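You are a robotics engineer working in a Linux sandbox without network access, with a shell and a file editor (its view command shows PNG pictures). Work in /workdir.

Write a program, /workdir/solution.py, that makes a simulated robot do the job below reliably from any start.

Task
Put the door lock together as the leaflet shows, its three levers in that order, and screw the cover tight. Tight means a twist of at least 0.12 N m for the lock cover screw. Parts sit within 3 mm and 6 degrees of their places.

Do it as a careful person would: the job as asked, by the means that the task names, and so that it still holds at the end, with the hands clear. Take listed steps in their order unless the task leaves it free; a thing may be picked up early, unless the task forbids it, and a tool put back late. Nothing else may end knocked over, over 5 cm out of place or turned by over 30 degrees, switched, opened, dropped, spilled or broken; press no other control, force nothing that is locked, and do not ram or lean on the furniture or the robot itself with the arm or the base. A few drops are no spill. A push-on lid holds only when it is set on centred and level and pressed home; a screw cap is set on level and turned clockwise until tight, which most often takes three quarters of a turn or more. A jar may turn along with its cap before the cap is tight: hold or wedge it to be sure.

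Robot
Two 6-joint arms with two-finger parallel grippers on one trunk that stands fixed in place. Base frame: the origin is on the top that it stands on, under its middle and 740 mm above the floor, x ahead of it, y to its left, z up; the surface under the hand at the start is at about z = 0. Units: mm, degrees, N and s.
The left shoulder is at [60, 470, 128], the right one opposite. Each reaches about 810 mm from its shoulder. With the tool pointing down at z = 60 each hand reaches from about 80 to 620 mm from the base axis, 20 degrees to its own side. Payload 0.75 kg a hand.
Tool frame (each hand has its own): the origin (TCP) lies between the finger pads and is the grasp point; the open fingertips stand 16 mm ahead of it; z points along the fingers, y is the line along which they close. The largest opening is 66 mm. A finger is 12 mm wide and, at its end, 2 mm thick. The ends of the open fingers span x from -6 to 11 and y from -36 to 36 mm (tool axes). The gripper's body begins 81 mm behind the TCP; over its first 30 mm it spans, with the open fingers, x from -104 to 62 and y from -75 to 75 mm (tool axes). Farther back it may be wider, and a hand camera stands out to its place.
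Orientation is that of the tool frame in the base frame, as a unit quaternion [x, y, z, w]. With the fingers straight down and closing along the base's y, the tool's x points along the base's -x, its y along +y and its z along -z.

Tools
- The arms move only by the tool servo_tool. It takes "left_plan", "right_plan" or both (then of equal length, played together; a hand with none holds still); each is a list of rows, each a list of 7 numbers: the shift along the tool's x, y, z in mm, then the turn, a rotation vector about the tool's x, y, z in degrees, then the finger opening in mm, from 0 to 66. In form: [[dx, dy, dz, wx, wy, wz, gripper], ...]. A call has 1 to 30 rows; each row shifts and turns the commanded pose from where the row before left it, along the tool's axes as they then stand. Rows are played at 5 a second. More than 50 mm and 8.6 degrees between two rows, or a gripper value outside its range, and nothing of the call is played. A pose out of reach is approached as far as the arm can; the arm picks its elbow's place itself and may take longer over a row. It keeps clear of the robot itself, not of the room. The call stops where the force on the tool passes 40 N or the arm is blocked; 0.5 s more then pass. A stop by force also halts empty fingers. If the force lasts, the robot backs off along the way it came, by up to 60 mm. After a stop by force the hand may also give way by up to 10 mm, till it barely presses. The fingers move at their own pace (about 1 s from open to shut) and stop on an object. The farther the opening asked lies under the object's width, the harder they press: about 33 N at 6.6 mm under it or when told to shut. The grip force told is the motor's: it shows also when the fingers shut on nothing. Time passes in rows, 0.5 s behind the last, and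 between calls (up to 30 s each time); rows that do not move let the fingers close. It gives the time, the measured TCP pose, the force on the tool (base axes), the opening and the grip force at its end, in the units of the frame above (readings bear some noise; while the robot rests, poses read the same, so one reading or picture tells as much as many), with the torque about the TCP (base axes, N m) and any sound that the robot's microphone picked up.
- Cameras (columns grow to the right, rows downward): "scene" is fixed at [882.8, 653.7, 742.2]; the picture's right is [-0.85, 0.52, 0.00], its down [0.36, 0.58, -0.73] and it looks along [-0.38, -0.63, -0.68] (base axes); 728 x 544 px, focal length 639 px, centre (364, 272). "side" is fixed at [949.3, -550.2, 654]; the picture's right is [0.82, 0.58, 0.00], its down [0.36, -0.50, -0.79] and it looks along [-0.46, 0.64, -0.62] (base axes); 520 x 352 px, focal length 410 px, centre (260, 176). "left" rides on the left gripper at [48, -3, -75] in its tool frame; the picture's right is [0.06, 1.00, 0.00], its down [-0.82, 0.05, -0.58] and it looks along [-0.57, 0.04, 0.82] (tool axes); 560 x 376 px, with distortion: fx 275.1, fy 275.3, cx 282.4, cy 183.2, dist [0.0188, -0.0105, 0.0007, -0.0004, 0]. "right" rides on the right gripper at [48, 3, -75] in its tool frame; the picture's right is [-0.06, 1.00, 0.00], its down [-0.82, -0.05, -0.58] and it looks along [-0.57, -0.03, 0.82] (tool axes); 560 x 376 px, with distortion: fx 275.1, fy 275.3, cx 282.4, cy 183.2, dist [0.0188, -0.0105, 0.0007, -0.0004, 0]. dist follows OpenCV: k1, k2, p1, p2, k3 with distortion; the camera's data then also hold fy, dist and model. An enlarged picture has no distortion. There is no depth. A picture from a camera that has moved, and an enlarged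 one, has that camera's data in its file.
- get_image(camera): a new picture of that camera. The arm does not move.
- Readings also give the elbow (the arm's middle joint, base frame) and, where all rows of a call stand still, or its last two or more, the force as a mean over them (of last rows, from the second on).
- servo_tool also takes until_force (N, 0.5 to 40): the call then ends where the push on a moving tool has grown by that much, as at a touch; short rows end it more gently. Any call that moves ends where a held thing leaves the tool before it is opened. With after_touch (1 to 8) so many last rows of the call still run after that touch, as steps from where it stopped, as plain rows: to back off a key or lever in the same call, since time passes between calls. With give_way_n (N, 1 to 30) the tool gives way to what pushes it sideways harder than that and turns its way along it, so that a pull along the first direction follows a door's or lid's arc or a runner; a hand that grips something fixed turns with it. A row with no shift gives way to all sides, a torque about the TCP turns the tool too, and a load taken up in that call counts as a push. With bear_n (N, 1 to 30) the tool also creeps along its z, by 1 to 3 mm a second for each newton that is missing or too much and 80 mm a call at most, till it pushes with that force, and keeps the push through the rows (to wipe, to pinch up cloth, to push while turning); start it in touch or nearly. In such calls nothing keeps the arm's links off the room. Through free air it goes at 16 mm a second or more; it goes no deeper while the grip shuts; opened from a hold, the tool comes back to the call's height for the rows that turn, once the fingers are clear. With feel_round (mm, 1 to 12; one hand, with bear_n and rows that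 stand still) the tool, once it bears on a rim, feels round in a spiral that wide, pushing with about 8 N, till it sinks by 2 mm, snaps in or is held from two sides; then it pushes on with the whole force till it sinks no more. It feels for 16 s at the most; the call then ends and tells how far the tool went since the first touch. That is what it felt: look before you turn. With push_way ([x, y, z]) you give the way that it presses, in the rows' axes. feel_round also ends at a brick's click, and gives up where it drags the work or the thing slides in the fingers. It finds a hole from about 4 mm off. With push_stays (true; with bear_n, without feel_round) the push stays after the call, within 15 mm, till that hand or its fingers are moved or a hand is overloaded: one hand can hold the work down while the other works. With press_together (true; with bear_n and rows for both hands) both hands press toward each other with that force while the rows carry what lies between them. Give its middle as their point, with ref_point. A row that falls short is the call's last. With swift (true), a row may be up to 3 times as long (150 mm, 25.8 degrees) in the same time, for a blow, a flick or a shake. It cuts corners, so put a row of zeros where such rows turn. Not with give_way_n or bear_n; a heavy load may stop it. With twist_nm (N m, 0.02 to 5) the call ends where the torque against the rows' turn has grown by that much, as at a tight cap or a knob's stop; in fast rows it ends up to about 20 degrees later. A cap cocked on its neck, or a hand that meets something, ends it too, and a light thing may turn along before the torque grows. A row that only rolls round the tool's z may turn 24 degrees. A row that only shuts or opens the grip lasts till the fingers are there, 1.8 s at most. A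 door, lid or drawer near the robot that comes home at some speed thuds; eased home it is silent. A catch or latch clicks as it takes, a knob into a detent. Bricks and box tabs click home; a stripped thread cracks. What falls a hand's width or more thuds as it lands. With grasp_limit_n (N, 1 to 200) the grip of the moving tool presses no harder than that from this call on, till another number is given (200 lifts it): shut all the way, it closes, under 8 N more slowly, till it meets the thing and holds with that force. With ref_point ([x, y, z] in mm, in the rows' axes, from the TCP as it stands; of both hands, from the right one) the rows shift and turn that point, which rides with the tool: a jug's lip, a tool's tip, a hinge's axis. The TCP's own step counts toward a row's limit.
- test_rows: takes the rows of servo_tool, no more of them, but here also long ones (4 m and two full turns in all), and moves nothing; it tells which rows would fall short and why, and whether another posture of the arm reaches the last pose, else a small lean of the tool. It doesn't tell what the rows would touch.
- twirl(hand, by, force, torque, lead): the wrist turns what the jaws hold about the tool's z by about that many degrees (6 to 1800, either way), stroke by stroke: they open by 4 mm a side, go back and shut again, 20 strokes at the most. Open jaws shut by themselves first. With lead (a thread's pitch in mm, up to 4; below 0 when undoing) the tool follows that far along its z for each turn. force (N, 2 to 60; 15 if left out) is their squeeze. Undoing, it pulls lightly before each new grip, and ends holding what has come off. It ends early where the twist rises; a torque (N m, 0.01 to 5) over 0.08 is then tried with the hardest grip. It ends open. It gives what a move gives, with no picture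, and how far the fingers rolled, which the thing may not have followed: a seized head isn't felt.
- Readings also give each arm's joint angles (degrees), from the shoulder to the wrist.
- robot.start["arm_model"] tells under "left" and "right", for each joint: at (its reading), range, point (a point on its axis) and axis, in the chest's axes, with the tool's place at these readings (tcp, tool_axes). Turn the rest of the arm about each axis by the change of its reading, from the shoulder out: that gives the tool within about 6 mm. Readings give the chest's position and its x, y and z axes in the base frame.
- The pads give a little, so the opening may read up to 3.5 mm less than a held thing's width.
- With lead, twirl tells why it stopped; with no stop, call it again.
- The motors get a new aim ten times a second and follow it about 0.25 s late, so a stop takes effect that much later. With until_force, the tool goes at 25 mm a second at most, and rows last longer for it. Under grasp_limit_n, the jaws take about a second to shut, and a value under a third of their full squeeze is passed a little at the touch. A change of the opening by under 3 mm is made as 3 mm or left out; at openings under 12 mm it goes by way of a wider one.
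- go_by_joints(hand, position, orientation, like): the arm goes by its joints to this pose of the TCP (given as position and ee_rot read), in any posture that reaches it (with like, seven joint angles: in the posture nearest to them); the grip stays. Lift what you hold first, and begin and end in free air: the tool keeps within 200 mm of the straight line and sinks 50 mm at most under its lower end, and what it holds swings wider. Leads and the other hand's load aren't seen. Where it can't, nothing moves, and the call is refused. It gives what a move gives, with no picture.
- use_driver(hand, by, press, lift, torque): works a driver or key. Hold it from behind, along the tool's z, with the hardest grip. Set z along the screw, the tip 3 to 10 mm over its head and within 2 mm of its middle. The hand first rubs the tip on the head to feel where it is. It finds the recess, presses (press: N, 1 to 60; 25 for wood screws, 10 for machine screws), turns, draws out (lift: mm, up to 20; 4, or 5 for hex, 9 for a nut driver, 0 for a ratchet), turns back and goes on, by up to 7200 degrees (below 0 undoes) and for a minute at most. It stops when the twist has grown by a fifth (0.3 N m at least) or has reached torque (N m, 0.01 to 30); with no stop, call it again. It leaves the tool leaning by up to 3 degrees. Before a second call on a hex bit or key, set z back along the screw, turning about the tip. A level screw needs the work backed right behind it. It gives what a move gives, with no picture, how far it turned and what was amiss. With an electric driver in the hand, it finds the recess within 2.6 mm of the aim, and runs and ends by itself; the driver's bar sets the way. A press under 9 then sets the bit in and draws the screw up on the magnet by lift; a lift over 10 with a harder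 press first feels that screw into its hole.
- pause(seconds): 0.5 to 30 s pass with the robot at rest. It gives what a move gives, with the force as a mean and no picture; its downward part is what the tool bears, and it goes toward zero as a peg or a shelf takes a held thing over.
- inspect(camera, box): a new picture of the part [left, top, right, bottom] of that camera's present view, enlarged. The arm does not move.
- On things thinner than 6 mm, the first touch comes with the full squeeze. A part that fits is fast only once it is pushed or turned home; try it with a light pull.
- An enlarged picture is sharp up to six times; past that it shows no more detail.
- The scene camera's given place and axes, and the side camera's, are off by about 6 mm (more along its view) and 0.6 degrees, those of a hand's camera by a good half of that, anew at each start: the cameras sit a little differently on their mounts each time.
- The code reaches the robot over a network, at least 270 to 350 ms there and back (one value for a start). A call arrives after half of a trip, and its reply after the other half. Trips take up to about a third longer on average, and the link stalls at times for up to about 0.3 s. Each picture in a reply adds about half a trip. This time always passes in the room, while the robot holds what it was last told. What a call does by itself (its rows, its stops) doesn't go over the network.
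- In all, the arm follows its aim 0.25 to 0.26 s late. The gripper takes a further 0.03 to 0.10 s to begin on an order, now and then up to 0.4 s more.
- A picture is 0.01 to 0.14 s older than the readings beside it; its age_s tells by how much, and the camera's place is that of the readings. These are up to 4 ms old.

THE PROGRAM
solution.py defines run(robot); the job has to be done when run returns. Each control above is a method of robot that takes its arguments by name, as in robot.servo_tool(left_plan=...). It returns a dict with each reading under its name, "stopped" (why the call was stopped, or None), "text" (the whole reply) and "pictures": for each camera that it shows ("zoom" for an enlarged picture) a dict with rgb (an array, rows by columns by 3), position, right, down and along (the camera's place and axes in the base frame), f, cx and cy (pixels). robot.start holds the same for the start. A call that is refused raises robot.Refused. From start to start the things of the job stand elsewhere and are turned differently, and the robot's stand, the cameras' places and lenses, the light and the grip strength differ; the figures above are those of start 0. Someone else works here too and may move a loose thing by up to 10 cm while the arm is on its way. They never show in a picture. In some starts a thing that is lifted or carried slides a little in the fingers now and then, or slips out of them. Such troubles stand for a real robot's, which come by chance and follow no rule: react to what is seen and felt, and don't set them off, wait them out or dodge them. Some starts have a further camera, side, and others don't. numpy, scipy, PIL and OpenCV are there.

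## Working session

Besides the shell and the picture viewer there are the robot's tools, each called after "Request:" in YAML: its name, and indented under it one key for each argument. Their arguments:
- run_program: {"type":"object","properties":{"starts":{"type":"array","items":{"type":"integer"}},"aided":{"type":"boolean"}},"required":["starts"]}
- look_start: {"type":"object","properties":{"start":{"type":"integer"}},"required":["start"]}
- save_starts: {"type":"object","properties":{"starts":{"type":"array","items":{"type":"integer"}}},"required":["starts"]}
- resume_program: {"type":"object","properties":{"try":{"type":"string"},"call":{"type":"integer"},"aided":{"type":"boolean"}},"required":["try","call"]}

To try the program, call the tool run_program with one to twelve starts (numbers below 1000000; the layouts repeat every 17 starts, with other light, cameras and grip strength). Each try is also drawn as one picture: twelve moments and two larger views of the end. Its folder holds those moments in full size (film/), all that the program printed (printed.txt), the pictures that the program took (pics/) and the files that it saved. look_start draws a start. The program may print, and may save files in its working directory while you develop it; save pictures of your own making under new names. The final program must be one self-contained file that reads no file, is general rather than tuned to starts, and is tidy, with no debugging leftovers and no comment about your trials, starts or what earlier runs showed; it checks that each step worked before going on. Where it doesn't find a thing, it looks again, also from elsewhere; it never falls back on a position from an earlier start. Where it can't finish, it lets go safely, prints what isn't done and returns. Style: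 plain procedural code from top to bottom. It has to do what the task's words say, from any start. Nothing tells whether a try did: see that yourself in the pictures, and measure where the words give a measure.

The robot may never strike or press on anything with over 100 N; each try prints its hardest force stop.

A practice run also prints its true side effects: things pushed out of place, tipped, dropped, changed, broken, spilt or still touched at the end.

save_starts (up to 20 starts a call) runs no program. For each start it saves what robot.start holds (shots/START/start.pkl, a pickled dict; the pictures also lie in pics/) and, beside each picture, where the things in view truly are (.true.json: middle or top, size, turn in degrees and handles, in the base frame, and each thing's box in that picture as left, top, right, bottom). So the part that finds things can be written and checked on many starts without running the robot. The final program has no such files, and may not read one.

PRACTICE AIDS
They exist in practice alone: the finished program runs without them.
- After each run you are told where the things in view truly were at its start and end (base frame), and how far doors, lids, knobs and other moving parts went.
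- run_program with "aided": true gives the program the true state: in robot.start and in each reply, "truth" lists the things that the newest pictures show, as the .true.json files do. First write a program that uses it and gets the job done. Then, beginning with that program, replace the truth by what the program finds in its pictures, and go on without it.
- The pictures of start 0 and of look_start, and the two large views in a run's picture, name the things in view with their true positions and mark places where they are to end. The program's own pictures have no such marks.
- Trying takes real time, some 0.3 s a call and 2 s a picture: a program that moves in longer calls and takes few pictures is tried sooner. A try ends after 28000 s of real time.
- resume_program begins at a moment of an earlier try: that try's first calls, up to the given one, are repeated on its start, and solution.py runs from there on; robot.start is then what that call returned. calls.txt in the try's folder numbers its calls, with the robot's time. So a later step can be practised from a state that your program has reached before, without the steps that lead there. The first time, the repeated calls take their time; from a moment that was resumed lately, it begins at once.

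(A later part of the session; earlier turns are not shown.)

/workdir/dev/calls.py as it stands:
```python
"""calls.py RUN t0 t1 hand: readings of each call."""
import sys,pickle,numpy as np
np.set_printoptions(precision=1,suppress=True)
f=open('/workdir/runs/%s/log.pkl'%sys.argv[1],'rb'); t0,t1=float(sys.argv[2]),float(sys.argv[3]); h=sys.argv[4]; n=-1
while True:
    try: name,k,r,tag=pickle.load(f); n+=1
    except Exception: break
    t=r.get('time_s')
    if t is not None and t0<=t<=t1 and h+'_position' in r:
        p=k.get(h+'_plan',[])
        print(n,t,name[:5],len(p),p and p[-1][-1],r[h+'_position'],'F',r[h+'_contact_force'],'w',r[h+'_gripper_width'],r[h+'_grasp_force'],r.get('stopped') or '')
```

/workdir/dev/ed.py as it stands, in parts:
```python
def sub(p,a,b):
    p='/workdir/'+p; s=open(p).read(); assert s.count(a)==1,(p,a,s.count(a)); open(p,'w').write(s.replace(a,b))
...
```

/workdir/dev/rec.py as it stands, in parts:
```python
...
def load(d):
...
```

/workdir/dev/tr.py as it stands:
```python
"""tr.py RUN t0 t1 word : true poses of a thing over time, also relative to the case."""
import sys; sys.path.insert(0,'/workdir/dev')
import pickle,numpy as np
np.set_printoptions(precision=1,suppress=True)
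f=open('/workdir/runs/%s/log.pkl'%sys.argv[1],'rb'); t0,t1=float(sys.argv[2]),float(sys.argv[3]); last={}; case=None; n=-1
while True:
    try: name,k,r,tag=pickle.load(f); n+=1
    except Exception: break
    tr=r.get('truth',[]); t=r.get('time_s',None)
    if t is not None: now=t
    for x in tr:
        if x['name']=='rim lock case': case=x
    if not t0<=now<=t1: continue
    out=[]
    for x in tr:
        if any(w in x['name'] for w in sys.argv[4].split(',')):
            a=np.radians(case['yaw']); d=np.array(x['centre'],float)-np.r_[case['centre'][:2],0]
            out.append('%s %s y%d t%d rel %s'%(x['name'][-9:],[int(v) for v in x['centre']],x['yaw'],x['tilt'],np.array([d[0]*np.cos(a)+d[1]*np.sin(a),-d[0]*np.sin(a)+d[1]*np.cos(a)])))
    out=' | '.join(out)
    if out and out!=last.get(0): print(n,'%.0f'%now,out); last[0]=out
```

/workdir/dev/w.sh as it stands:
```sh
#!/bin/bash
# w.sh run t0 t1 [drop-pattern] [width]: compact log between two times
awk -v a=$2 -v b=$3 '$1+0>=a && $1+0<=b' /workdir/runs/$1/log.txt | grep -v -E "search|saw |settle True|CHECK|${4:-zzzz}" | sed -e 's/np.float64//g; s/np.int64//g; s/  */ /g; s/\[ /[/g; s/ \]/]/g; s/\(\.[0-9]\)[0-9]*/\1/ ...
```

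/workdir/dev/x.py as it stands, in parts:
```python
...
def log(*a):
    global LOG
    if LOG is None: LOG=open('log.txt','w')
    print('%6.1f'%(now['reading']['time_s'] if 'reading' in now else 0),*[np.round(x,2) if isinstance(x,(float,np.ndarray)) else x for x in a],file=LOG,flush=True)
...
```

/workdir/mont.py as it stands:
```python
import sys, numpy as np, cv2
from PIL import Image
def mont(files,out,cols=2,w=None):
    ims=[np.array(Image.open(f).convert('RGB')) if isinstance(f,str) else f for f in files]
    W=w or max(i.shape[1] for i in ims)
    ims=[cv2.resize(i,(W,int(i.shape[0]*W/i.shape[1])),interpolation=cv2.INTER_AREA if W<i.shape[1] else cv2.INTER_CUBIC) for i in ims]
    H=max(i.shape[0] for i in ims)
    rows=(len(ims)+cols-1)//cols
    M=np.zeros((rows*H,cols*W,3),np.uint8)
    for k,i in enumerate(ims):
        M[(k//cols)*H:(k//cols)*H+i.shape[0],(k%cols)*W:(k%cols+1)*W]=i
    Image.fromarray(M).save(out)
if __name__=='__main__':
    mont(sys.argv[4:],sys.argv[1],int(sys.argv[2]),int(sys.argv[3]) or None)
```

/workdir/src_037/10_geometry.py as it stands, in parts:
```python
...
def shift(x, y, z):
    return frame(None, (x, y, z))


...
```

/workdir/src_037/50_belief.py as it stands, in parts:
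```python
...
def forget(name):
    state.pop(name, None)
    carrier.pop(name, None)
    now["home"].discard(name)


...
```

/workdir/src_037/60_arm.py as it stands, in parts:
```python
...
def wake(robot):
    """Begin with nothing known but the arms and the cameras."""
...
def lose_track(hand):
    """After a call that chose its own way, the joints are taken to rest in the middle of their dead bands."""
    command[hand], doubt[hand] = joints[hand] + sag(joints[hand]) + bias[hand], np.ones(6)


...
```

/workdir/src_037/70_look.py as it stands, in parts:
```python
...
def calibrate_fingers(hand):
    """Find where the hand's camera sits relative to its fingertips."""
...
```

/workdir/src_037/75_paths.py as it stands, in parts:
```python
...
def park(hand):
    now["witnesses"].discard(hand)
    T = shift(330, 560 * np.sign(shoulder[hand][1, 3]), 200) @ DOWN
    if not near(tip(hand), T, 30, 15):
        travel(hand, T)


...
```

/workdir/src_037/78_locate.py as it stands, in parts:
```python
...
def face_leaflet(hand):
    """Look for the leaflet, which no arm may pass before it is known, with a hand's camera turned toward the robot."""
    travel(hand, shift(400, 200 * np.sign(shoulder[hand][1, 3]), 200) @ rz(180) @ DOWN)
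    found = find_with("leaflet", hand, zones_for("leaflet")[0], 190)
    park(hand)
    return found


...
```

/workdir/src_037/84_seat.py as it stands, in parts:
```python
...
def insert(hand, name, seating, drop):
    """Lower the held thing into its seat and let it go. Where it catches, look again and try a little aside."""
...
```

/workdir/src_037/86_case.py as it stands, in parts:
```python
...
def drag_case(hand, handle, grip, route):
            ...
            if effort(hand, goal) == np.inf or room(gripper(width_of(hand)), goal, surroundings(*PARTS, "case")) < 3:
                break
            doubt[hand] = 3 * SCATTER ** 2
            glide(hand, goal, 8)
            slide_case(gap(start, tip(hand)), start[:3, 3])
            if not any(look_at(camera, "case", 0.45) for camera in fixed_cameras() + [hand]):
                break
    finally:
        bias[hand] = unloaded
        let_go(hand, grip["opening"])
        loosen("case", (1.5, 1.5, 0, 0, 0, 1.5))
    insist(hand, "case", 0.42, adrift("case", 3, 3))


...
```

```bash
cd /workdir; grep -E 'leaflet' runs/037_start224/log.txt | head -8 | cut -c1-150;  grep -E 'leaflet' runs/037_start229/log.txt | head -8 | cut -c1-150; bash dev/w.sh 037_start224 160 335 '#|settle' | cut -c1-140 | head -50; python dev/calls.py 037_start224 180 192 left | cut -c1-130
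```

```text
  41.0     search leaflet left [180   0] 1 score 0.09 [201.19   6.19  -0.    93.82   0.  ]
  41.0     search leaflet left [180  80] 1 score 0.07 [174.65  67.78   0.    97.69   0.  ]
  41.0     search leaflet left [180 -80] 1 score 0.20 [191.18 -79.2   -0.    92.58   0.  ]
  41.0     search leaflet left [180 160] 1 score 0.04 [186.97 124.23   0.    98.47   0.  ]
  41.0     search leaflet left [ 180 -160] 1 score 0.29 [ 174.83 -195.02   -0.     89.81    0.  ]
  54.2     search leaflet right [180   0] 1 score 0.15 [170.76  18.1    0.    89.74   0.  ]
  54.2     search leaflet right [180  80] 1 score 0.11 [161.85  87.66   0.   106.17   0.  ]
  54.2     search leaflet right [180 -80] 1 score 0.39 [ 157.65 -107.36    0.02   96.82    0.01]
  43.9     search leaflet left [180   0] 1 score 0.19 [202.32   5.47   0.    96.48   0.  ]
  43.9     search leaflet left [180  80] 1 score 0.48 [179.21 121.03   0.04  99.56   0.01]
  43.9     search leaflet left [180 -80] 1 score 0.23 [205.17 -35.67   0.    99.38   0.  ]
  43.9     search leaflet left [180 160] 1 score 0.48 [179.04 121.29   0.04  99.5    0.01]
  43.9     search leaflet left [ 180 -160] 1 score 0.19 [ 232.08 -199.38   -0.     99.27    0.  ]
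  43.9   saw leaflet left step [0. 0. 0. 0. 0. 0.] support 0.68
  43.9 ENTER #4 leaflet left [179.04 121.29   0.04  99.5    0.01]
162 drag step [-15.1 -22.5 4.8] case [459.7 16 -22.4] F [-1.4 10.7 -0.2]
164 drag step [-17.4 -2.2 -1.2] case [442.6 12.3 -23.4] F [7.8 -4.4 0.7]
167 drag step [-25 -11.3 0.7] case [415.5 -0 -23.1] F [4.5 0. 0.6]
170 drag step [-23.2 -8.5 0.2] case [391.4 -9.4 -23] F [7.1 -5.3 0.4]
172 drag step [-23.5 -19.6 6.2] case [367. -20.9 -16.7] F [-0.1 8.8 -0.6]
175 drag step [-13.5 -2.9 0.] case [355.7 -23 -16.7] F [10.2 -8.5 -0.8]
177 drag step [-3 -4.6 1.6] case [353 -25.3 -15.3] F [7.9 7.9 -0.3]
180 drag step [-2.1 0.7 0.6] case [350.2 -23.6 -14.4] F [17.5 -9.3 0.4]
183 drag step [-0.2 -0.2 -0.7] case [350.4 -24.7 -14.7] F [19. -3.8 -1.7]
185 !! send the left arm was stopped: stopped in row 4 (left hand): the arm was blocked; the commanded pose is now the measured on
185 !! send the left arm was stopped: stopped in row 4 (left hand): the arm was blocked; the commanded pose is now the measured on
185 !! play the left arm was stopped: stopped in row 4 (left hand): the arm was blocked; the commanded pose is now the measured on
191 !! drag_case the left arm was stopped: stopped in row 4 (left hand): the arm was blocked; the commanded pose is now the measur
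191 !! fit_part the left arm was stopped: stopped in row 4 (left hand): the arm was blocked; the commanded pose is now the measure
201 best_grip right latch 1.1 w 8.1 23 lean 10 [6. -0. 3.6]
217 grasp right [321.8 -201.6 10.6] F [0.2 0.3 4.6] M [-0 0 0.] w 7.3 31.8 None
219 seat_plan latch cost 0 drop 0 lean 2
230 !! look_at_seat the case is not where it was
230 !! bring_in the case is not where it was
230 !! fit_part the case is not where it was
232 put_plan latch cost 3 [416.4 -445.4 0.5 45. 0.]
232 PUT DOWN latch [416.4 -445.4 0.5 45. 0.]
251 LOCATE case [349.4 -24.1 0.1]
258 LOCATE latch [416.5 -445.6 0.7]
269 best_grip left case 0.4 w 3 18 lean 10 [-56.7 -45.5 33.1]
269 best_grip right case 0.2 w 3 18 lean 0 [-58. -45.5 33.]
269 DRAG right case [406.2 11.2 -12.8] -> [306.2 -36.8 -12.8] 10
285 grasp right [338.6 -21.4 33.2] F [1.6 0.8 0.3] M [-0.1 0.1 0.1] w 2.7 31.8 None
287 drag step [-18.5 -13.4 -0.7] case [387.1 -3.2 -13.3] F [8.2 7.6 -0.2]
289 drag step [-18.8 -10.3 -0] case [368 -12.8 -13.1] F [7.2 8.3 -0.1]
292 drag step [-18.3 -4.4 -0.1] case [351.7 -18.8 -13.9] F [6.4 4.8 0.6]
294 drag step [-7.8 -8.2 0.8] case [344.1 -26.5 -13.3] F [11.9 6.6 -0.2]
297 drag step [-9.2 -20.2 -0.9] case [335.7 -47.3 -13.5] F [18.1 4. -0.5]
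299 drag step [-0.6 -0.8 -2] case [336.1 -49.4 -14.5] F [22.5 -1. -0.5]
302 !! send the right arm was stopped: stopped in row 5 (right hand): the arm was blocked; the commanded pose is now the measured 
302 !! send the right arm was stopped: stopped in row 5 (right hand): the arm was blocked; the commanded pose is now the measured 
302 !! play the right arm was stopped: stopped in row 5 (right hand): the arm was blocked; the commanded pose is now the measured 
307 !! drag_case the right arm was stopped: stopped in row 5 (right hand): the arm was blocked; the commanded pose is now the meas
307 !! fit_part the right arm was stopped: stopped in row 5 (right hand): the arm was blocked; the commanded pose is now the measu
311 best_grip right latch 0 w 8.1 23 lean 1 [6. 0. 2.1]
324 grasp right [419.4 -443 3.1] F [1.3 0.5 4.4] M [-0 0.1 0] w 7.3 31.2 None
326 seat_plan latch cost 0 drop 0 lean 1
331 !! look_at_seat the case is not where it was
331 !! bring_in the case is not where it was
331 !! fit_part the case is not where it was
334 put_plan latch cost 3 [420. -444.2 0.5 0. 0.]
334 PUT DOWN latch [420. -444.2 0.5 0. 0.]
110 180.6 servo 5 0.0 [282.5, -48.0, 47.9] F [17.5, -9.3, 0.4] w 2.7 32.3 
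112 183.2 servo 4 0.0 [282.2, -48.2, 47.8] F [19.0, -3.8, -1.7] w 3.0 32.2 
114 185.6 servo 4 0.0 [277.7, -49.6, 48.0] F [-1.7, 2.3, -3.0] w 3.0 32.3 stopped in row 4 (left hand): the arm was blocked; the c
115 187.0 servo 3 0.0 [311.9, -40.0, 49.3] F [-6.0, -6.6, 1.1] w 3.0 32.1 
116 189.1 servo 1 18.0 [330.5, -30.2, 48.8] F [-1.1, 0.6, -0.4] w 17.8 0.1 
117 191.4 servo 8 18.0 [396.1, 9.1, 85.5] F [-0.2, 0.4, -2.1] w 17.8 0.0 
```

```bash
cd /workdir; grep -E 'search leaflet' runs/037_start224/log.txt | tail -3 | cut -c1-150; ls runs/037_start224/pics | head -14 | tr '\n' ' '; cat dev/rec.py | head -40; grep -n inspect runs/037_start224/calls.txt | sed -n 1,12p | cut -c1-120
```

```text
  54.2     search leaflet right [180 -80] 1 score 0.39 [ 157.65 -107.36    0.02   96.82    0.01]
  54.2     search leaflet right [180 160] 1 score 0.06 [154.86 116.41   0.   103.23   0.  ]
  54.2     search leaflet right [ 180 -160] 1 score 0.22 [ 171.26 -192.35    0.     94.58    0.  ]
000_left.json 000_left.png 000_right.json 000_right.png 000_scene.json 000_scene.png 000_side.json 000_side.png 003_zoom.json 003_zoom.png 006_zoom.json 006_zoom.png 012_zoom.json 012_zoom.png """Development only: records all calls of a try, and loads them again with their pictures."""
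import pickle,glob,os,time
import numpy as np
class Rec:
    def __init__(s,robot):
        s._r=robot; s.start=robot.start; s.Refused=robot.Refused; s._f=open('log.pkl','wb'); s._put('start',{},robot.start); s.tag=None; s.n=0
    def _put(s,name,k,r):
        r=dict(r); r['pictures']={c:{a:b for a,b in p.items() if a!='rgb'} for c,p in r.get('pictures',{}).items()}
        pickle.dump((name,k,r,getattr(s,'tag',None) if name!='start' else None),s._f); s._f.flush()
    def __getattr__(s,name):
        if name.startswith('_'): raise AttributeError(name)
        def call(**k):
            s.n+=1; r=getattr(s._r,name)(**k); s._put(name,k,r); return r
        return call
def load(d):
    L=[]
    with open(d+'/log.pkl','rb') as f:
        while True:
            try: L.append(pickle.load(f))
            except (EOFError,pickle.UnpicklingError): break
    files=sorted(glob.glob(d+'/pics/*.png'),key=lambda f:int(os.path.basename(f).split('_')[0]))
    for n,k,r,t in L:
        for c,p in r['pictures'].items():
            f=[x for x in files if x.endswith('_'+c+'.png')]
            if f: p['file']=f[0]; files.remove(f[0])
    return L
def rgb(p):
    from PIL import Image
    if 'rgb' not in p: p['rgb']=np.array(Image.open(p['file']).convert('RGB'))
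    return p
3:3 5.2 s inspect
5:5 9.4 s inspect
9:9 16.8 s inspect
11:11 20.5 s inspect
13:13 22.4 s inspect
14:14 22.8 s inspect
15:15 23.7 s inspect
16:16 24.3 s inspect
17:17 25.1 s inspect
18:18 26.0 s inspect
19:19 26.9 s inspect
20:20 27.8 s inspect
```

```bash
cd /workdir; python - <<'E'
import sys; sys.path.insert(0,'dev'); sys.path.insert(0,'.')
import rec
from mont import mont
fs=[]
for run,ts in (('037_start224',(41,54.2)),('037_start229',(43.9,))):
    L=rec.load('runs/'+run); t=0
    for n,k,r,_ in L:
        if n=='servo_tool': t=r['time_s']
        if n=='inspect' and any(abs(t-x)<.2 for x in ts): fs.append(r['pictures']['zoom']['file']); print(k,fs[-1])
import subprocess; subprocess.run(['python','mont.py','/tmp/m.png','3','420']+fs)
E
```

```text
{'camera': 'left', 'box': [0, 0, 560, 376]} runs/037_start224/pics/037_zoom.png
{'camera': 'right', 'box': [0, 0, 560, 376]} runs/037_start224/pics/042_zoom.png
{'camera': 'left', 'box': [0, 0, 560, 376]} runs/037_start229/pics/037_zoom.png
```

View /tmp/m.png

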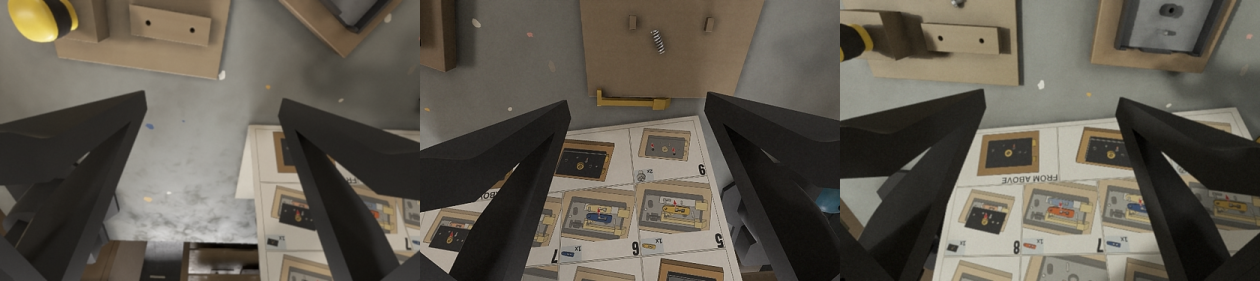

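```bash
cd /workdir; python - <<'E'
import sys; sys.path.insert(0,'dev')
from ed import *
sub('src/78_locate.py',"shift(400, 200 * np.sign(shoulder[hand][1, 3]), 200)","shift(345, 170 * np.sign(shoulder[hand][1, 3]), 260)")
sub('src/86_case.py',"""        bias[hand] = unloaded
        let_go""","""        bias[hand] = unloaded
        if now["reading"]["stopped"]:
            lose_track(hand)
        let_go""")
E
python dev/moved.py 037 | cut -c1-170 | head -30; bash dev/w.sh 037_start225 1296 1362 'settle|stroke' | cut -c1-120 | head -24; bash dev/w.sh 037_start231 1420 1470 'settle|#' | cut -c1-150 | head -14
```

```text
37_start221 
37_start222 cove 1450-1454 [-1, 2, 0]
37_start223 leaf 711-714 [-4, 1, -1] | leaf 714-717 [-3, 0, 0] | cove 1318-1321 [-2, 1, 0]
37_start224 leaf 170-172 [-19, -6, 1] | leaf 172-175 [-13, -2, 0] | leaf 175-177 [-4, -4, -2] | leaf 177-180 [-2, -2, -1] | leaf 183-185 [-5, -4, -3] | leaf 292-294 [-3, 
37_start225 leaf 875-878 [-4, 0, 0] | cove 1321-1323 [-1, 2, 0]
37_start226 leaf 197-199 [-9, 0, 1] | leaf 199-202 [-2, 0, 0]
37_start227 cove 1316-1320 [1, 1, -2]
37_start228 cove 1006-1010 [-1, 2, -1] | cove 1069-1073 [-1, 2, -1] | cove 1312-1316 [-1, 2, 0]
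37_start229 
37_start230 
37_start231 cove 955-959 [0, 2, -1] | cove 1050-1056 [-3, 1, 1] | cove 1313-1316 [-1, 2, -1] | cove 1440-1443 [-3, 1, 1]
37_start232 
1298 !! send the left arm was stopped: stopped in row 14 (left hand): the held thing left the tool; the commanded pose i
1298 !! send the left arm was stopped: stopped in row 14 (left hand): the held thing left the tool; the commanded pose i
1298 !! turn_wrist the left arm was stopped: stopped in row 14 (left hand): the held thing left the tool; the commanded 
1298 !! run_down the left arm was stopped: stopped in row 14 (left hand): the held thing left the tool; the commanded po
1298 !! fit_screw the left arm was stopped: stopped in row 14 (left hand): the held thing left the tool; the commanded p
1303 ==== 10 fitting the second screw real 2293
1309 #309 tool board left True 
1309 #310 second screw left True 
1309 best_grip left second screw 3.9 w 9 24 lean 28 [-0. -0.5 11.3]
1314 #311 second screw left True 
1316 #312 second screw left True 
1323 grasp left [454.2 207.2 12.8] F [1.1 -2.9 7.4] M [-0 0.1 0.] w 7.8 27.6 None
1325 #313 second screw left True 
1325 seat_plan second screw cost 3.6 drop 0 lean 48
1325 put_plan second screw cost 6.3 [420. 516.1 1.7 -5.6 56.]
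1337 #314 second screw left True 
1337 #315 case left True 
1337 #316 cover scene True 
1337 #317 second screw scene True 
1337 #318 cover side True 
1337 #319 second screw side False share 0.7 len 23
1337 #320 cover right True 
1337 #321 second screw right True 
1337 #322 second screw left True 
1424 sink driver [0.1 -1 34.9 -0.4 0.1 0] F [4.8 -1.2 -0.6] ('TRUE', [-4.5, 0.3, 10], 'tilt', 84)
1426 sink driver [0.5 -1.3 32.8 -0.3 0 0.1] F [1. 1.2 3.8] ('TRUE', [-4.5, 0.3, 8], 'tilt', 84)
1427 sink driver [0.6 -1.5 30.7 -0.2 -0 -0] F [1.3 1. 4.9] ('TRUE', [-4.5, 0.3, 6], 'tilt', 84)
1428 sink driver [0.5 -2.3 29. -0.4 0 0.3] F [2.5 0.4 5.4] ('TRUE', [-4.7, -0.7, 5], 'tilt', 84)
1430 sink driver [0.8 -2.4 27.5 -0.4 0 -0.2] F [1.1 1. 5.2] ('TRUE', [-4.7, -0.7, 3], 'tilt', 84)
1431 sink driver [0.7 -2.7 26.2 -0.4 0 0] F [2.6 0.9 4.7] ('TRUE', [-3.7, -0.9, 2], 'tilt', 84)
1432 sink driver [0.5 -2.8 25.4 -0.5 0.1 0.2] F [2. 1.6 6.4] ('TRUE', [-3.7, -0.9, 1], 'tilt', 84)
1433 sink driver [0.6 -2.8 24.6 -0.5 0.1 0.3] F [1.6 3.3 8.9] ('TRUE', [-3.7, -0.9, 1], 'tilt', 84)
1435 sink driver [0.7 -3 24.1 -0.6 0.1 0.3] F [1.9 0.9 11.5] ('TRUE', [-3.7, -0.9, 0], 'tilt', 84)
1436 sink driver [0.9 -3.4 24.2 -1. 0.2 0.4] F [3. 1.5 12.1] ('TRUE', [-2.7, -1, 0], 'tilt', 84)
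1437 sink driver [1 -3.4 24.2 -1.1 0 0.5] F [5.4 2.3 8.5] ('TRUE', [-2.9, -2, 0], 'tilt', 84)
1438 sink driver [1 -3.3 24.2 -1.1 0 0.5] F [4.5 2.9 9.2] ('TRUE', [-3.9, -1.9, 0], 'tilt', 84)
1440 sink driver [1 -3.3 24.2 -1.1 0 0.5] F [5. 2.6 9.3] ('TRUE', [-3.9, -1.9, 0], 'tilt', 84)
1440 !! look_at_seat the driver is not in the fingers as it should be
```

```bash
cd /workdir; for s in 223 225 226; do grep -E 'ENTER.*leaflet' runs/037_start$s/log.txt | cut -c1-110; done; bash dev/w.sh 037_start226 165 206 'settle|#' | cut -c1-120 | tail -12; bash dev/w.sh 037_start223 695 720 'settle|#' | cut -c1-120 | tail -6; bash dev/w.sh 037_start225 860 880 'settle|#' | cut -c1-120 | tail -5; python dev/tr.py 037_start226 194 203 leaflet,case | cut -c1-150 | head -5
```

```text
  22.6 ENTER #4 leaflet scene [171.71  83.83  -0.02  84.26   0.01]
  23.4 ENTER #4 leaflet scene [177.65 -70.77   0.07  86.42   0.02]
  23.1 ENTER #4 leaflet scene [155.37  62.57  -0.02  90.55   0.02]
177 drag step [1.5 -14.3 -6.7] case [403.2 62.6 146.8] F [-4.6 3.3 -5.3]
179 drag step [-0.4 -2.2 -5.6] case [402.7 65.9 142.3] F [6.2 -5.9 -2.5]
181 drag step [-3.4 -6.6 -1.5] case [399.5 56.1 144.9] F [-4.3 2.8 -3.9]
183 drag step [-2.3 -2.9 -4.9] case [397.6 63.3 136.9] F [-2.5 0.5 -1.4]
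186 drag step [-0.1 0.1 -2.9] case [398 65.1 135.9] F [7.8 -10.3 -1.5]
188 drag step [-2.9 0.8 0.6] case [394.5 61.6 139.2] F [7.2 -6.6 -3.6]
190 drag step [-7.5 -3.3 -2.4] case [387.6 64.9 134.1] F [5.5 -5.3 -3.5]
193 drag step [-8.9 -21.7 -6.9] case [381.6 56.1 123.2] F [-3. 7.3 -1.5]
197 drag step [-32.3 -29.1 -8.2] case [355.6 38.9 113.5] F [0.5 5.1 -1.9]
199 drag step [-22.4 -8.6 -7.2] case [338.6 38.2 106] F [9.2 -7.4 -1.1]
202 drag step [-14.1 -7.6 -8.3] case [330.9 38.3 97.9] F [-2.4 6.8 -1.]
204 drag step [-0.7 -0.5 -7] case [336 42.6 92.5] F [-5.6 7. 1.4]
703 drag step [-11.5 18.7 8.6] case [408.3 41.5 35.9] F [6.8 -5.8 0.]
706 drag step [-4.4 2.6 8.6] case [414.2 38.2 44.9] F [6.5 -1.3 1.2]
708 drag step [-12.1 3.4 1.1] case [395.5 44.8 39.6] F [8.3 -0.8 0.7]
711 drag step [-28.9 10.3 6.4] case [379.7 48.9 50.4] F [9.1 -3.5 0.4]
714 drag step [-29 11.8 9.1] case [367.3 57.1 63.1] F [9.8 -6.1 0.]
717 drag step [-21.5 7.9 8.6] case [357.4 64.8 72.2] F [7.6 -5.7 -0.2]
867 drag step [-2.8 1.5 4.1] case [409.6 36.7 49.8] F [6.6 1.4 -4.5]
869 drag step [-13.2 -10.6 -0] case [394.8 29.8 47] F [-2.4 9.5 -2.7]
872 drag step [-14.7 10.5 4.9] case [386 28.9 56.4] F [8.2 -2.2 -4.]
875 drag step [-35.2 22.2 8.2] case [359.6 40.1 66.9] F [9.4 -5.2 -5.]
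878 drag step [-27.2 19.3 10.3] case [345.9 48.5 79.7] F [8.4 -4. -5.5]
133 197 lock case [356, 39, 25] y113 t0 rel [ 0. -0.] | k leaflet [159, 65, 133] y91 t0 rel [100.9 171.2]
135 200 lock case [339, 38, 25] y106 t0 rel [ 0. -0.] | k leaflet [150, 65, 133] y92 t0 rel [ 78.  174.2]
136 200 lock case [338, 38, 25] y106 t0 rel [ 0. -0.] | k leaflet [149, 65, 133] y92 t0 rel [ 78.  174.2]
137 202 lock case [330, 37, 25] y100 t0 rel [ 0. -0.] | k leaflet [148, 65, 133] y92 t0 rel [ 59.2 174.4]
```

```bash
cd /workdir; cat > solution.py <<'E'
import sys,os; sys.path.insert(0,'/workdir/dev')
from x import *
def run(robot):
    wake(rec.Rec(robot))
    for h in HANDS: park(h); calibrate_fingers(h)
    for h in HANDS:
        log('FACE',h,face_leaflet(h)); forget('leaflet')
E
```

```text
(no output)
```

Request:
run_program:
  starts: [224,229,214,225,226]
  aided: true

```text
start 224: the program ran to its end; ended at 48 s after 18 calls; force stops 0; side effects: none; picture: runs/038_start224/film.png
truly, at the start (base frame, mm): rim lock case middle [505.0, 41.0, 25.0], turned -29.0 degrees; latch bolt middle [323.0, -205.0, 11.0], turned 80.0 degrees; latch spring middle [397.0, -239.0, 14.0], turned 19.0 degrees; spindle follower middle [497.0, -177.0, 17.0], turned 166.0 degrees; dead bolt middle [577.0, -199.0, 18.0], turned -88.0 degrees; brass lock lever middle [508.0, -317.0, 19.0], turned 83.0 degrees; blued lock lever middle [464.0, -312.0, 19.0], turned 83.0 degrees; copper lock lever middle [553.0, -322.0, 19.0], turned 83.0 degrees; lock cover middle [606.0, 347.0, 19.0], turned 110.0 degrees; lock leaflet middle [180.0, -93.0, 133.0], turned 92.0 degrees; short screwdriver middle [410.0, 340.0, 57.0], turned -88.0 degrees; lock parts board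 middle [455.0, -258.0, 9.0], turned 83.0 degrees; lock cover board middle [482.0, 279.0, 23.0], turned 87.0 degrees
truly, at the end (base frame, mm): rim lock case middle [505.0, 41.0, 25.0], turned -29.0 degrees; latch bolt middle [323.0, -205.0, 11.0], turned 80.0 degrees; latch spring middle [397.0, -239.0, 14.0], turned 19.0 degrees; spindle follower middle [497.0, -177.0, 17.0], turned 166.0 degrees; dead bolt middle [577.0, -199.0, 18.0], turned -88.0 degrees; brass lock lever middle [508.0, -317.0, 19.0], turned 83.0 degrees; blued lock lever middle [464.0, -312.0, 19.0], turned 83.0 degrees; copper lock lever middle [553.0, -322.0, 19.0], turned 83.0 degrees; lock cover middle [606.0, 347.0, 19.0], turned 110.0 degrees; short screwdriver middle [410.0, 340.0, 57.0], turned -88.0 degrees; laser level middle [230.0, 870.0, 95.0], turned -90.0 degrees; lock cover board middle [482.0, 279.0, 23.0], turned 87.0 degrees; lock parts board middle [455.0, -258.0, 9.0], turned 83.0 degrees

start 229: the program ran to its end; ended at 49 s after 18 calls; force stops 0; side effects: none; picture: runs/038_start229/film.png
truly, at the start (base frame, mm): rim lock case middle [475.0, 86.0, 25.0], turned -3.0 degrees; latch bolt middle [254.0, -174.0, 7.0], turned -102.0 degrees; latch spring middle [508.0, -115.0, 14.0], turned -130.0 degrees; spindle follower middle [461.0, -128.0, 17.0], turned 4.0 degrees; dead bolt middle [578.0, -127.0, 18.0], turned -25.0 degrees; brass lock lever middle [562.0, -253.0, 19.0], turned 93.0 degrees; blued lock lever middle [518.0, -255.0, 19.0], turned 93.0 degrees; copper lock lever middle [607.0, -250.0, 19.0], turned 93.0 degrees; lock cover middle [555.0, 308.0, 24.0], turned 118.0 degrees; lock cover screw middle [444.0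, 319.0, 13.0], turned -111.0 degrees; lock cover screw middle [455.0, 359.0, 13.0], turned -97.0 degrees; lock leaflet middle [198.0, 134.0, 133.0], turned 99.0 degrees; lock parts board middle [500.0, -204.0, 9.0], turned 93.0 degrees; short screwdriver middle [408.0, 416.0, 57.0], turned -86.0 degrees; lock cover board middle [481.0, 358.0, 23.0], turned 89.0 degrees
truly, at the end (base frame, mm): rim lock case middle [475.0, 86.0, 25.0], turned -3.0 degrees; latch bolt middle [254.0, -174.0, 7.0], turned -102.0 degrees; latch spring middle [508.0, -115.0, 14.0], turned -130.0 degrees; spindle follower middle [461.0, -128.0, 17.0], turned 4.0 degrees; dead bolt middle [578.0, -127.0, 18.0], turned -25.0 degrees; brass lock lever middle [562.0, -253.0, 19.0], turned 93.0 degrees; blued lock lever middle [518.0, -255.0, 19.0], turned 93.0 degrees; copper lock lever middle [607.0, -250.0, 19.0], turned 93.0 degrees; lock cover middle [555.0, 308.0, 24.0], turned 118.0 degrees; lock cover screw middle [444.0, 319.0, 13.0], turned -111.0 degrees; lock cover screw middle [455.0, 359.0, 13.0], turned -97.0 degrees; short screwdriver middle [408.0, 416.0, 57.0], turned -86.0 degrees; lock cover board middle [481.0, 358.0, 23.0], turned 89.0 degrees; laser level middle [230.0, 920.0, 95.0], turned -90.0 degrees; lock parts board middle [500.0, -204.0, 9.0], turned 93.0 degrees

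start 214: the program ran to its end; ended at 49 s after 18 calls; force stops 0; side effects: none; picture: runs/038_start214/film.png
truly, at the start (base frame, mm): rim lock case middle [509.0, 35.0, 25.0], turned -40.0 degrees; latch bolt middle [308.0, -267.0, 13.0], turned -3.0 degrees; latch spring middle [393.0, -154.0, 14.0], turned 18.0 degrees; spindle follower middle [408.0, -230.0, 17.0], turned -80.0 degrees; dead bolt middle [439.0, -181.0, 17.0], turned 94.0 degrees; brass lock lever middle [525.0, -292.0, 19.0], turned 94.0 degrees; blued lock lever middle [480.0, -296.0, 19.0], turned 94.0 degrees; copper lock lever middle [570.0, -289.0, 19.0], turned 94.0 degrees; lock cover middle [566.0, 372.0, 22.0], turned -26.0 degrees; lock cover screw middle [588.0, 260.0, 13.0], turned -56.0 degrees; lock cover screw middle [441.0, 369.0, 13.0], turned 135.0 degrees; lock leaflet middle [200.0, 142.0, 133.0], turned 89.0 degrees; short screwdriver middle [388.0, 356.0, 57.0], turned -76.0 degrees; lock cover board middle [471.0, 312.0, 23.0], turned 99.0 degrees; lock parts board middle [461.0, -245.0, 9.0], turned 94.0 degrees
truly, at the end (base frame, mm): rim lock case middle [509.0, 35.0, 25.0], turned -40.0 degrees; latch bolt middle [308.0, -267.0, 13.0], turned -3.0 degrees; latch spring middle [393.0, -154.0, 14.0], turned 18.0 degrees; spindle follower middle [408.0, -230.0, 17.0], turned -80.0 degrees; dead bolt middle [439.0, -181.0, 17.0], turned 94.0 degrees; brass lock lever middle [525.0, -292.0, 19.0], turned 94.0 degrees; blued lock lever middle [480.0, -296.0, 19.0], turned 94.0 degrees; copper lock lever middle [570.0, -289.0, 19.0], turned 94.0 degrees; lock cover middle [566.0, 372.0, 22.0], turned -26.0 degrees; lock cover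 screw middle [588.0, 260.0, 13.0], turned -56.0 degrees; lock cover screw middle [441.0, 369.0, 13.0], turned 135.0 degrees; short screwdriver middle [388.0, 356.0, 57.0], turned -76.0 degrees; lock cover board middle [471.0, 312.0, 23.0], turned 99.0 degrees; laser level middle [230.0, 870.0, 95.0], turned -90.0 degrees; lock parts board middle [461.0, -245.0, 9.0], turned 94.0 degrees

start 225: the program ran to its end; ended at 49 s after 18 calls; force stops 0; side effects: none; picture: runs/038_start225/film.png
truly, at the start (base frame, mm): rim lock case middle [498.0, -6.0, 25.0], turned -13.0 degrees; latch bolt middle [287.0, -359.0, 14.0], turned 26.0 degrees; latch spring middle [438.0, -207.0, 14.0], turned -26.0 degrees; spindle follower middle [504.0, -170.0, 8.0], turned 33.0 degrees; dead bolt middle [363.0, -175.0, 13.0], turned 178.0 degrees; brass lock lever middle [495.0, -343.0, 19.0], turned 88.0 degrees; blued lock lever middle [450.0, -342.0, 19.0], turned 88.0 degrees; copper lock lever middle [540.0, -344.0, 19.0], turned 88.0 degrees; lock cover middle [606.0, 325.0, 20.0], turned 64.0 degrees; lock cover screw middle [515.0, 193.0, 13.0], turned -7.0 degrees; lock cover screw middle [463.0, 214.0, 13.0], turned -177.0 degrees; lock leaflet middle [171.0, -81.0, 133.0], turned 87.0 degrees; short screwdriver middle [412.0, 316.0, 57.0], turned -79.0 degrees; lock cover board middle [492.0, 267.0, 23.0], turned 95.0 degrees; lock parts board middle [437.0, -289.0, 9.0], turned 88.0 degrees
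truly, at the end (base frame, mm): rim lock case middle [498.0, -6.0, 25.0], turned -13.0 degrees; latch bolt middle [287.0, -359.0, 14.0], turned 26.0 degrees; latch spring middle [438.0, -207.0, 14.0], turned -26.0 degrees; spindle follower middle [504.0, -170.0, 8.0], turned 33.0 degrees; dead bolt middle [363.0, -175.0, 13.0], turned 178.0 degrees; brass lock lever middle [495.0, -343.0, 19.0], turned 88.0 degrees; blued lock lever middle [450.0, -342.0, 19.0], turned 88.0 degrees; copper lock lever middle [540.0, -344.0, 19.0], turned 88.0 degrees; lock cover middle [606.0, 325.0, 20.0], turned 64.0 degrees; lock cover screw middle [515.0, 193.0, 13.0], turned -7.0 degrees; lock cover screw middle [463.0, 214.0, 13.0], turned -177.0 degrees; short screwdriver middle [412.0, 316.0, 57.0], turned -79.0 degrees; laser level middle [230.0, 820.0, 95.0], turned -90.0 degrees; lock parts board middle [437.0, -289.0, 9.0], turned 88.0 degrees; lock cover board middle [492.0, 267.0, 23.0], turned 95.0 degrees

start 226: the program ran to its end; ended at 48 s after 18 calls; force stops 0; side effects: none; picture: runs/038_start226/film.png
truly, at the start (base frame, mm): rim lock case middle [403.0, 101.0, 25.0], turned -172.0 degrees; latch bolt middle [344.0, -125.0, 16.0], turned -124.0 degrees; latch spring middle [540.0, -108.0, 14.0], turned 113.0 degrees; spindle follower middle [507.0, -167.0, 17.0], turned -174.0 degrees; dead bolt middle [435.0, -206.0, 25.0], turned 79.0 degrees; brass lock lever middle [543.0, -241.0, 19.0], turned 95.0 degrees; blued lock lever middle [498.0, -245.0, 19.0], turned 95.0 degrees; copper lock lever middle [588.0, -237.0, 19.0], turned 95.0 degrees; lock cover middle [602.0, 436.0, 18.0], turned -31.0 degrees; lock cover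 screw middle [602.0, 278.0, 13.0], turned -130.0 degrees; lock cover screw middle [481.0, 248.0, 4.0], turned -5.0 degrees; lock leaflet middle [159.0, 65.0, 133.0], turned 91.0 degrees; lock parts board middle [479.0, -195.0, 9.0], turned 95.0 degrees; short screwdriver middle [427.0, 429.0, 57.0], turned -94.0 degrees; lock cover board middle [491.0, 361.0, 23.0], turned 81.0 degrees
truly, at the end (base frame, mm): rim lock case middle [403.0, 101.0, 25.0], turned -172.0 degrees; latch bolt middle [344.0, -125.0, 16.0], turned -124.0 degrees; latch spring middle [540.0, -108.0, 14.0], turned 113.0 degrees; spindle follower middle [507.0, -167.0, 17.0], turned -174.0 degrees; dead bolt middle [435.0, -206.0, 25.0], turned 79.0 degrees; brass lock lever middle [543.0, -241.0, 19.0], turned 95.0 degrees; blued lock lever middle [498.0, -245.0, 19.0], turned 95.0 degrees; copper lock lever middle [588.0, -237.0, 19.0], turned 95.0 degrees; lock cover middle [602.0, 436.0, 18.0], turned -31.0 degrees; lock cover screw middle [602.0, 278.0, 13.0], turned -130.0 degrees; lock cover screw middle [481.0, 248.0, 4.0], turned -5.0 degrees; short screwdriver middle [427.0, 429.0, 57.0], turned -94.0 degrees; lock cover board middle [491.0, 361.0, 23.0], turned 81.0 degrees; laser level middle [230.0, 920.0, 95.0], turned -90.0 degrees; lock parts board middle [479.0, -195.0, 9.0], turned 95.0 degrees
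```

```bash
cd /workdir; for d in runs/038_*; do echo $d; grep -E 'search|FACE' $d/log.txt | awk '/search/{for(i=1;i<=NF;i++) if($i=="score") s=s" "$(i+1)} /FACE/{print $3,$4,s; s=""}'; grep ENTER $d/log.txt | cut -c1-90; done
```

```text
runs/038_start214
left True  0.23 0.55 0.21 0.55 0.19
right True  0.22 0.20 0.19 0.50 0.18
  29.1 ENTER #1 leaflet left [193.05 124.72  -0.01  90.43   0.  ]
  42.1 ENTER #2 leaflet right [194.26 143.52   0.01  88.91   0.01]
runs/038_start224
left True  0.16 0.20 0.47 0.19 0.30
right True  0.25 0.25 0.50 0.21 0.30
  27.8 ENTER #1 leaflet left [174.96 -82.77  -0.01  90.84   0.01]
  40.7 ENTER #2 leaflet right [165.51 -92.22   0.    94.55   0.  ]
runs/038_start225
left False  0.20 0.20 0.36 0.15 0.24
right True  0.36 0.30 0.60 0.23 0.30
  41.9 ENTER #1 leaflet right [189.73 -63.32   0.01  82.84   0.01]
runs/038_start226
left False  0.38 0.37 0.30 0.29 0.22
right True  0.28 0.46 0.27 0.27 0.18
  41.1 ENTER #1 leaflet right [140.64  69.46   0.    91.07   0.01]
runs/038_start229
left True  0.26 0.52 0.25 0.52 0.16
right False  0.13 0.12 0.15 0.24 0.11
  28.7 ENTER #1 leaflet left [179.02 117.23  -0.    99.45   0.  ]
```

```bash
cd /workdir; grep -E 'drive from|DRIVE' runs/037_start230/log.txt | cut -c1-900; for d in runs/037_start2{21,22,27}; do grep -E 'drive from|DRIVE' $d/log.txt | sed -E 's/\[\(.*\)\] //' | cut -c1-150; done
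```

```text
1361.5 drive from ([433.0, 81.0, 44.0], 169.0, 0) ([402.0, 87.0, 25.0], 172.0, 0) standing -0.1
1404.6 DRIVE first screw twist 0.28 [(7, 1, 0.0, 1.0, 1.8), (1, 7, 0.3, 0.6, -0.9), (-1, 6, 0.3, 0.7, -0.9), (4, 8, 0.2, 0.5, -0.8), (-1, 13, 0.2, 0.6, -0.9), (7, 10, 0.6, 0.5, -1.0), (6, 13, 0.8, 0.3, -1.0), (1, 5, 1.0, 0.1, -1.4), (10, 10, 1.2, -0.2, -2.1), (16, 6, 1.3, -0.4, -2.1), (25, 11, 1.3, -0.5, -2.2), (31, 11, 1.3, -0.7, -2.2), (9, 3, 1.2, -0.6, -2.2), (-3, 0, 1.1, -0.6, -2.2), (-1, -2, 0.3, 1.2, 2.4)] ([433.0, 81.0, 44.0], 148.0, 0) ([402.0, 87.0, 25.0], 172.0, 0)
1404.6 drive from ([350.0, 106.0, 44.0], 49.0, 0) ([402.0, 87.0, 25.0], 172.0, 0) standing -0.1
1447.3 DRIVE second screw twist 0.29 [(6, 1, -0.4, 0.8, 3.0), (2, 2, -0.2, 0.6, -0.8), (4, 8, 0.2, 0.4, -1.5), (1, 11, 0.3, 0.4, -1.5), (-1, 14, 0.3, 0.3, -1.4), (5, 14, 0.6, 0.2, -1.5), (7, 10, 0.9, 0.1, -1.5), (9, 12, 1.1, -0.1, -1.5), (7, 12, 1.2, -0.6, -1.4), (8, 10, 1.4, -0.8, -1.4), (2, 12, 1.1, -1.2, -1.6), (12, 12, 0.9, -1.0, -2.7), (12, 12, 0.9, -1.3, -2.7), (24, 11, 0.6, -1.4, -2.8), (28, 10, 0.4, -1.4, -2.8), (30, 10, -0.0, -0.9, -2.5), (10, -2, -0.0, -0.8, -2.5), (-4, -2, -0.1, -0.6, -2.5), (1, -3, -2.2, 1.2, 3.8)] ([350.0, 106.0, 43.0], 20.0, 0) ([402.0, 87.0, 25.0], 172.0, 0)
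1568.8 drive from ([411.0, 79.0, 44.0], -92.0, 0) ([379.0, 79.0, 25.0], -177.0, 0) standing 0.0
1611.0 DRIVE first screw twist 0.34 ([411.0, 79.0, 43.0], -124.0, 0) ([379.0, 79.0, 25.0], -177.0, 0)
1611.0 drive from ([324.0, 88.0, 44.0], 64.0, 0) ([379.0, 79.0, 25.0], -177.0, 0) standing 0.2
1653.2 DRIVE second screw twist 0.34 ([324.0, 88.0, 43.0], 33.0, 0) ([379.0, 79.0, 25.0], -177.0, 0)
1581.3 drive from ([444.0, 44.0, 44.0], -153.0, 0) ([412.0, 44.0, 25.0], -176.0, 0) standing -0.1
1638.3 DRIVE first screw twist 0.30 ([444.0, 44.0, 43.0], 172.0, 0) ([412.0, 44.0, 25.0], -176.0, 0)
1638.3 drive from ([357.0, 52.0, 44.0], 53.0, 0) ([412.0, 44.0, 25.0], -176.0, 0) standing -0.0
1681.0 DRIVE second screw twist 0.31 ([357.0, 52.0, 43.0], 18.0, 0) ([412.0, 44.0, 25.0], -176.0, 0)
1432.7 drive from ([431.0, 111.0, 44.0], 169.0, 0) ([399.0, 113.0, 25.0], 179.0, 0) standing 0.1
1479.4 DRIVE first screw twist 0.31 ([431.0, 111.0, 44.0], 142.0, 0) ([399.0, 113.0, 25.0], 179.0, 0)
1479.4 drive from ([345.0, 125.0, 44.0], -168.0, 0) ([399.0, 113.0, 25.0], 179.0, 0) standing -0.1
1515.5 DRIVE second screw twist 0.32 [] ([345.0, 125.0, 43.0], 160.0, 0) ([399.0, 113.0, 25.0], 179.0, 0)
```

```bash
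cd /workdir; python dev/build.py solution.py | grep -v Trouble; cp -r src src_039; cp solution.py solution_039.py; grep -n -i -E 'trial|debug|earlier|run [0-9]|start [0-9]|open\(|print\(|truth|TODO' solution.py; head -24 solution.py; cd /tmp && python -c "
import time,sys; sys.path.insert(0,'/workdir'); t=time.process_time(); import solution; print(time.process_time()-t)"
```

```text
unused ['run']
twice []
2661 lines; over 120: 0 over 130: 0 max 120
2657:            print("Not done: %s (%s)." % ("; ".join(title for title, *_ in STEPS[k:]), reason))
2660:        print("Not done: bringing the hands clear.")
"""Put a rim lock together and screw its cover tight.

Every thing is a model of convex solids whose edges are fitted to the cameras' pictures. One Kalman filter holds the
poses of the things and the cameras together with the errors of the arms' joints, so each picture also corrects the
arm that took it. The job itself is the list STEPS at the end: every step looks at what it has done, and is repeated
until its work is seen to be right.
"""
import contextlib
import functools
import itertools

import cv2
import numpy as np
from numpy.linalg import inv, norm
from scipy import ndimage
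from scipy.spatial import ConvexHull
from scipy.spatial.distance import cdist
from scipy.spatial.transform import Rotation

# ---------------------------------------------------------------- frames (mm, degrees)


def frame(R=None, p=(0, 0, 0)):
    T = np.eye(4)
1.71984665
```

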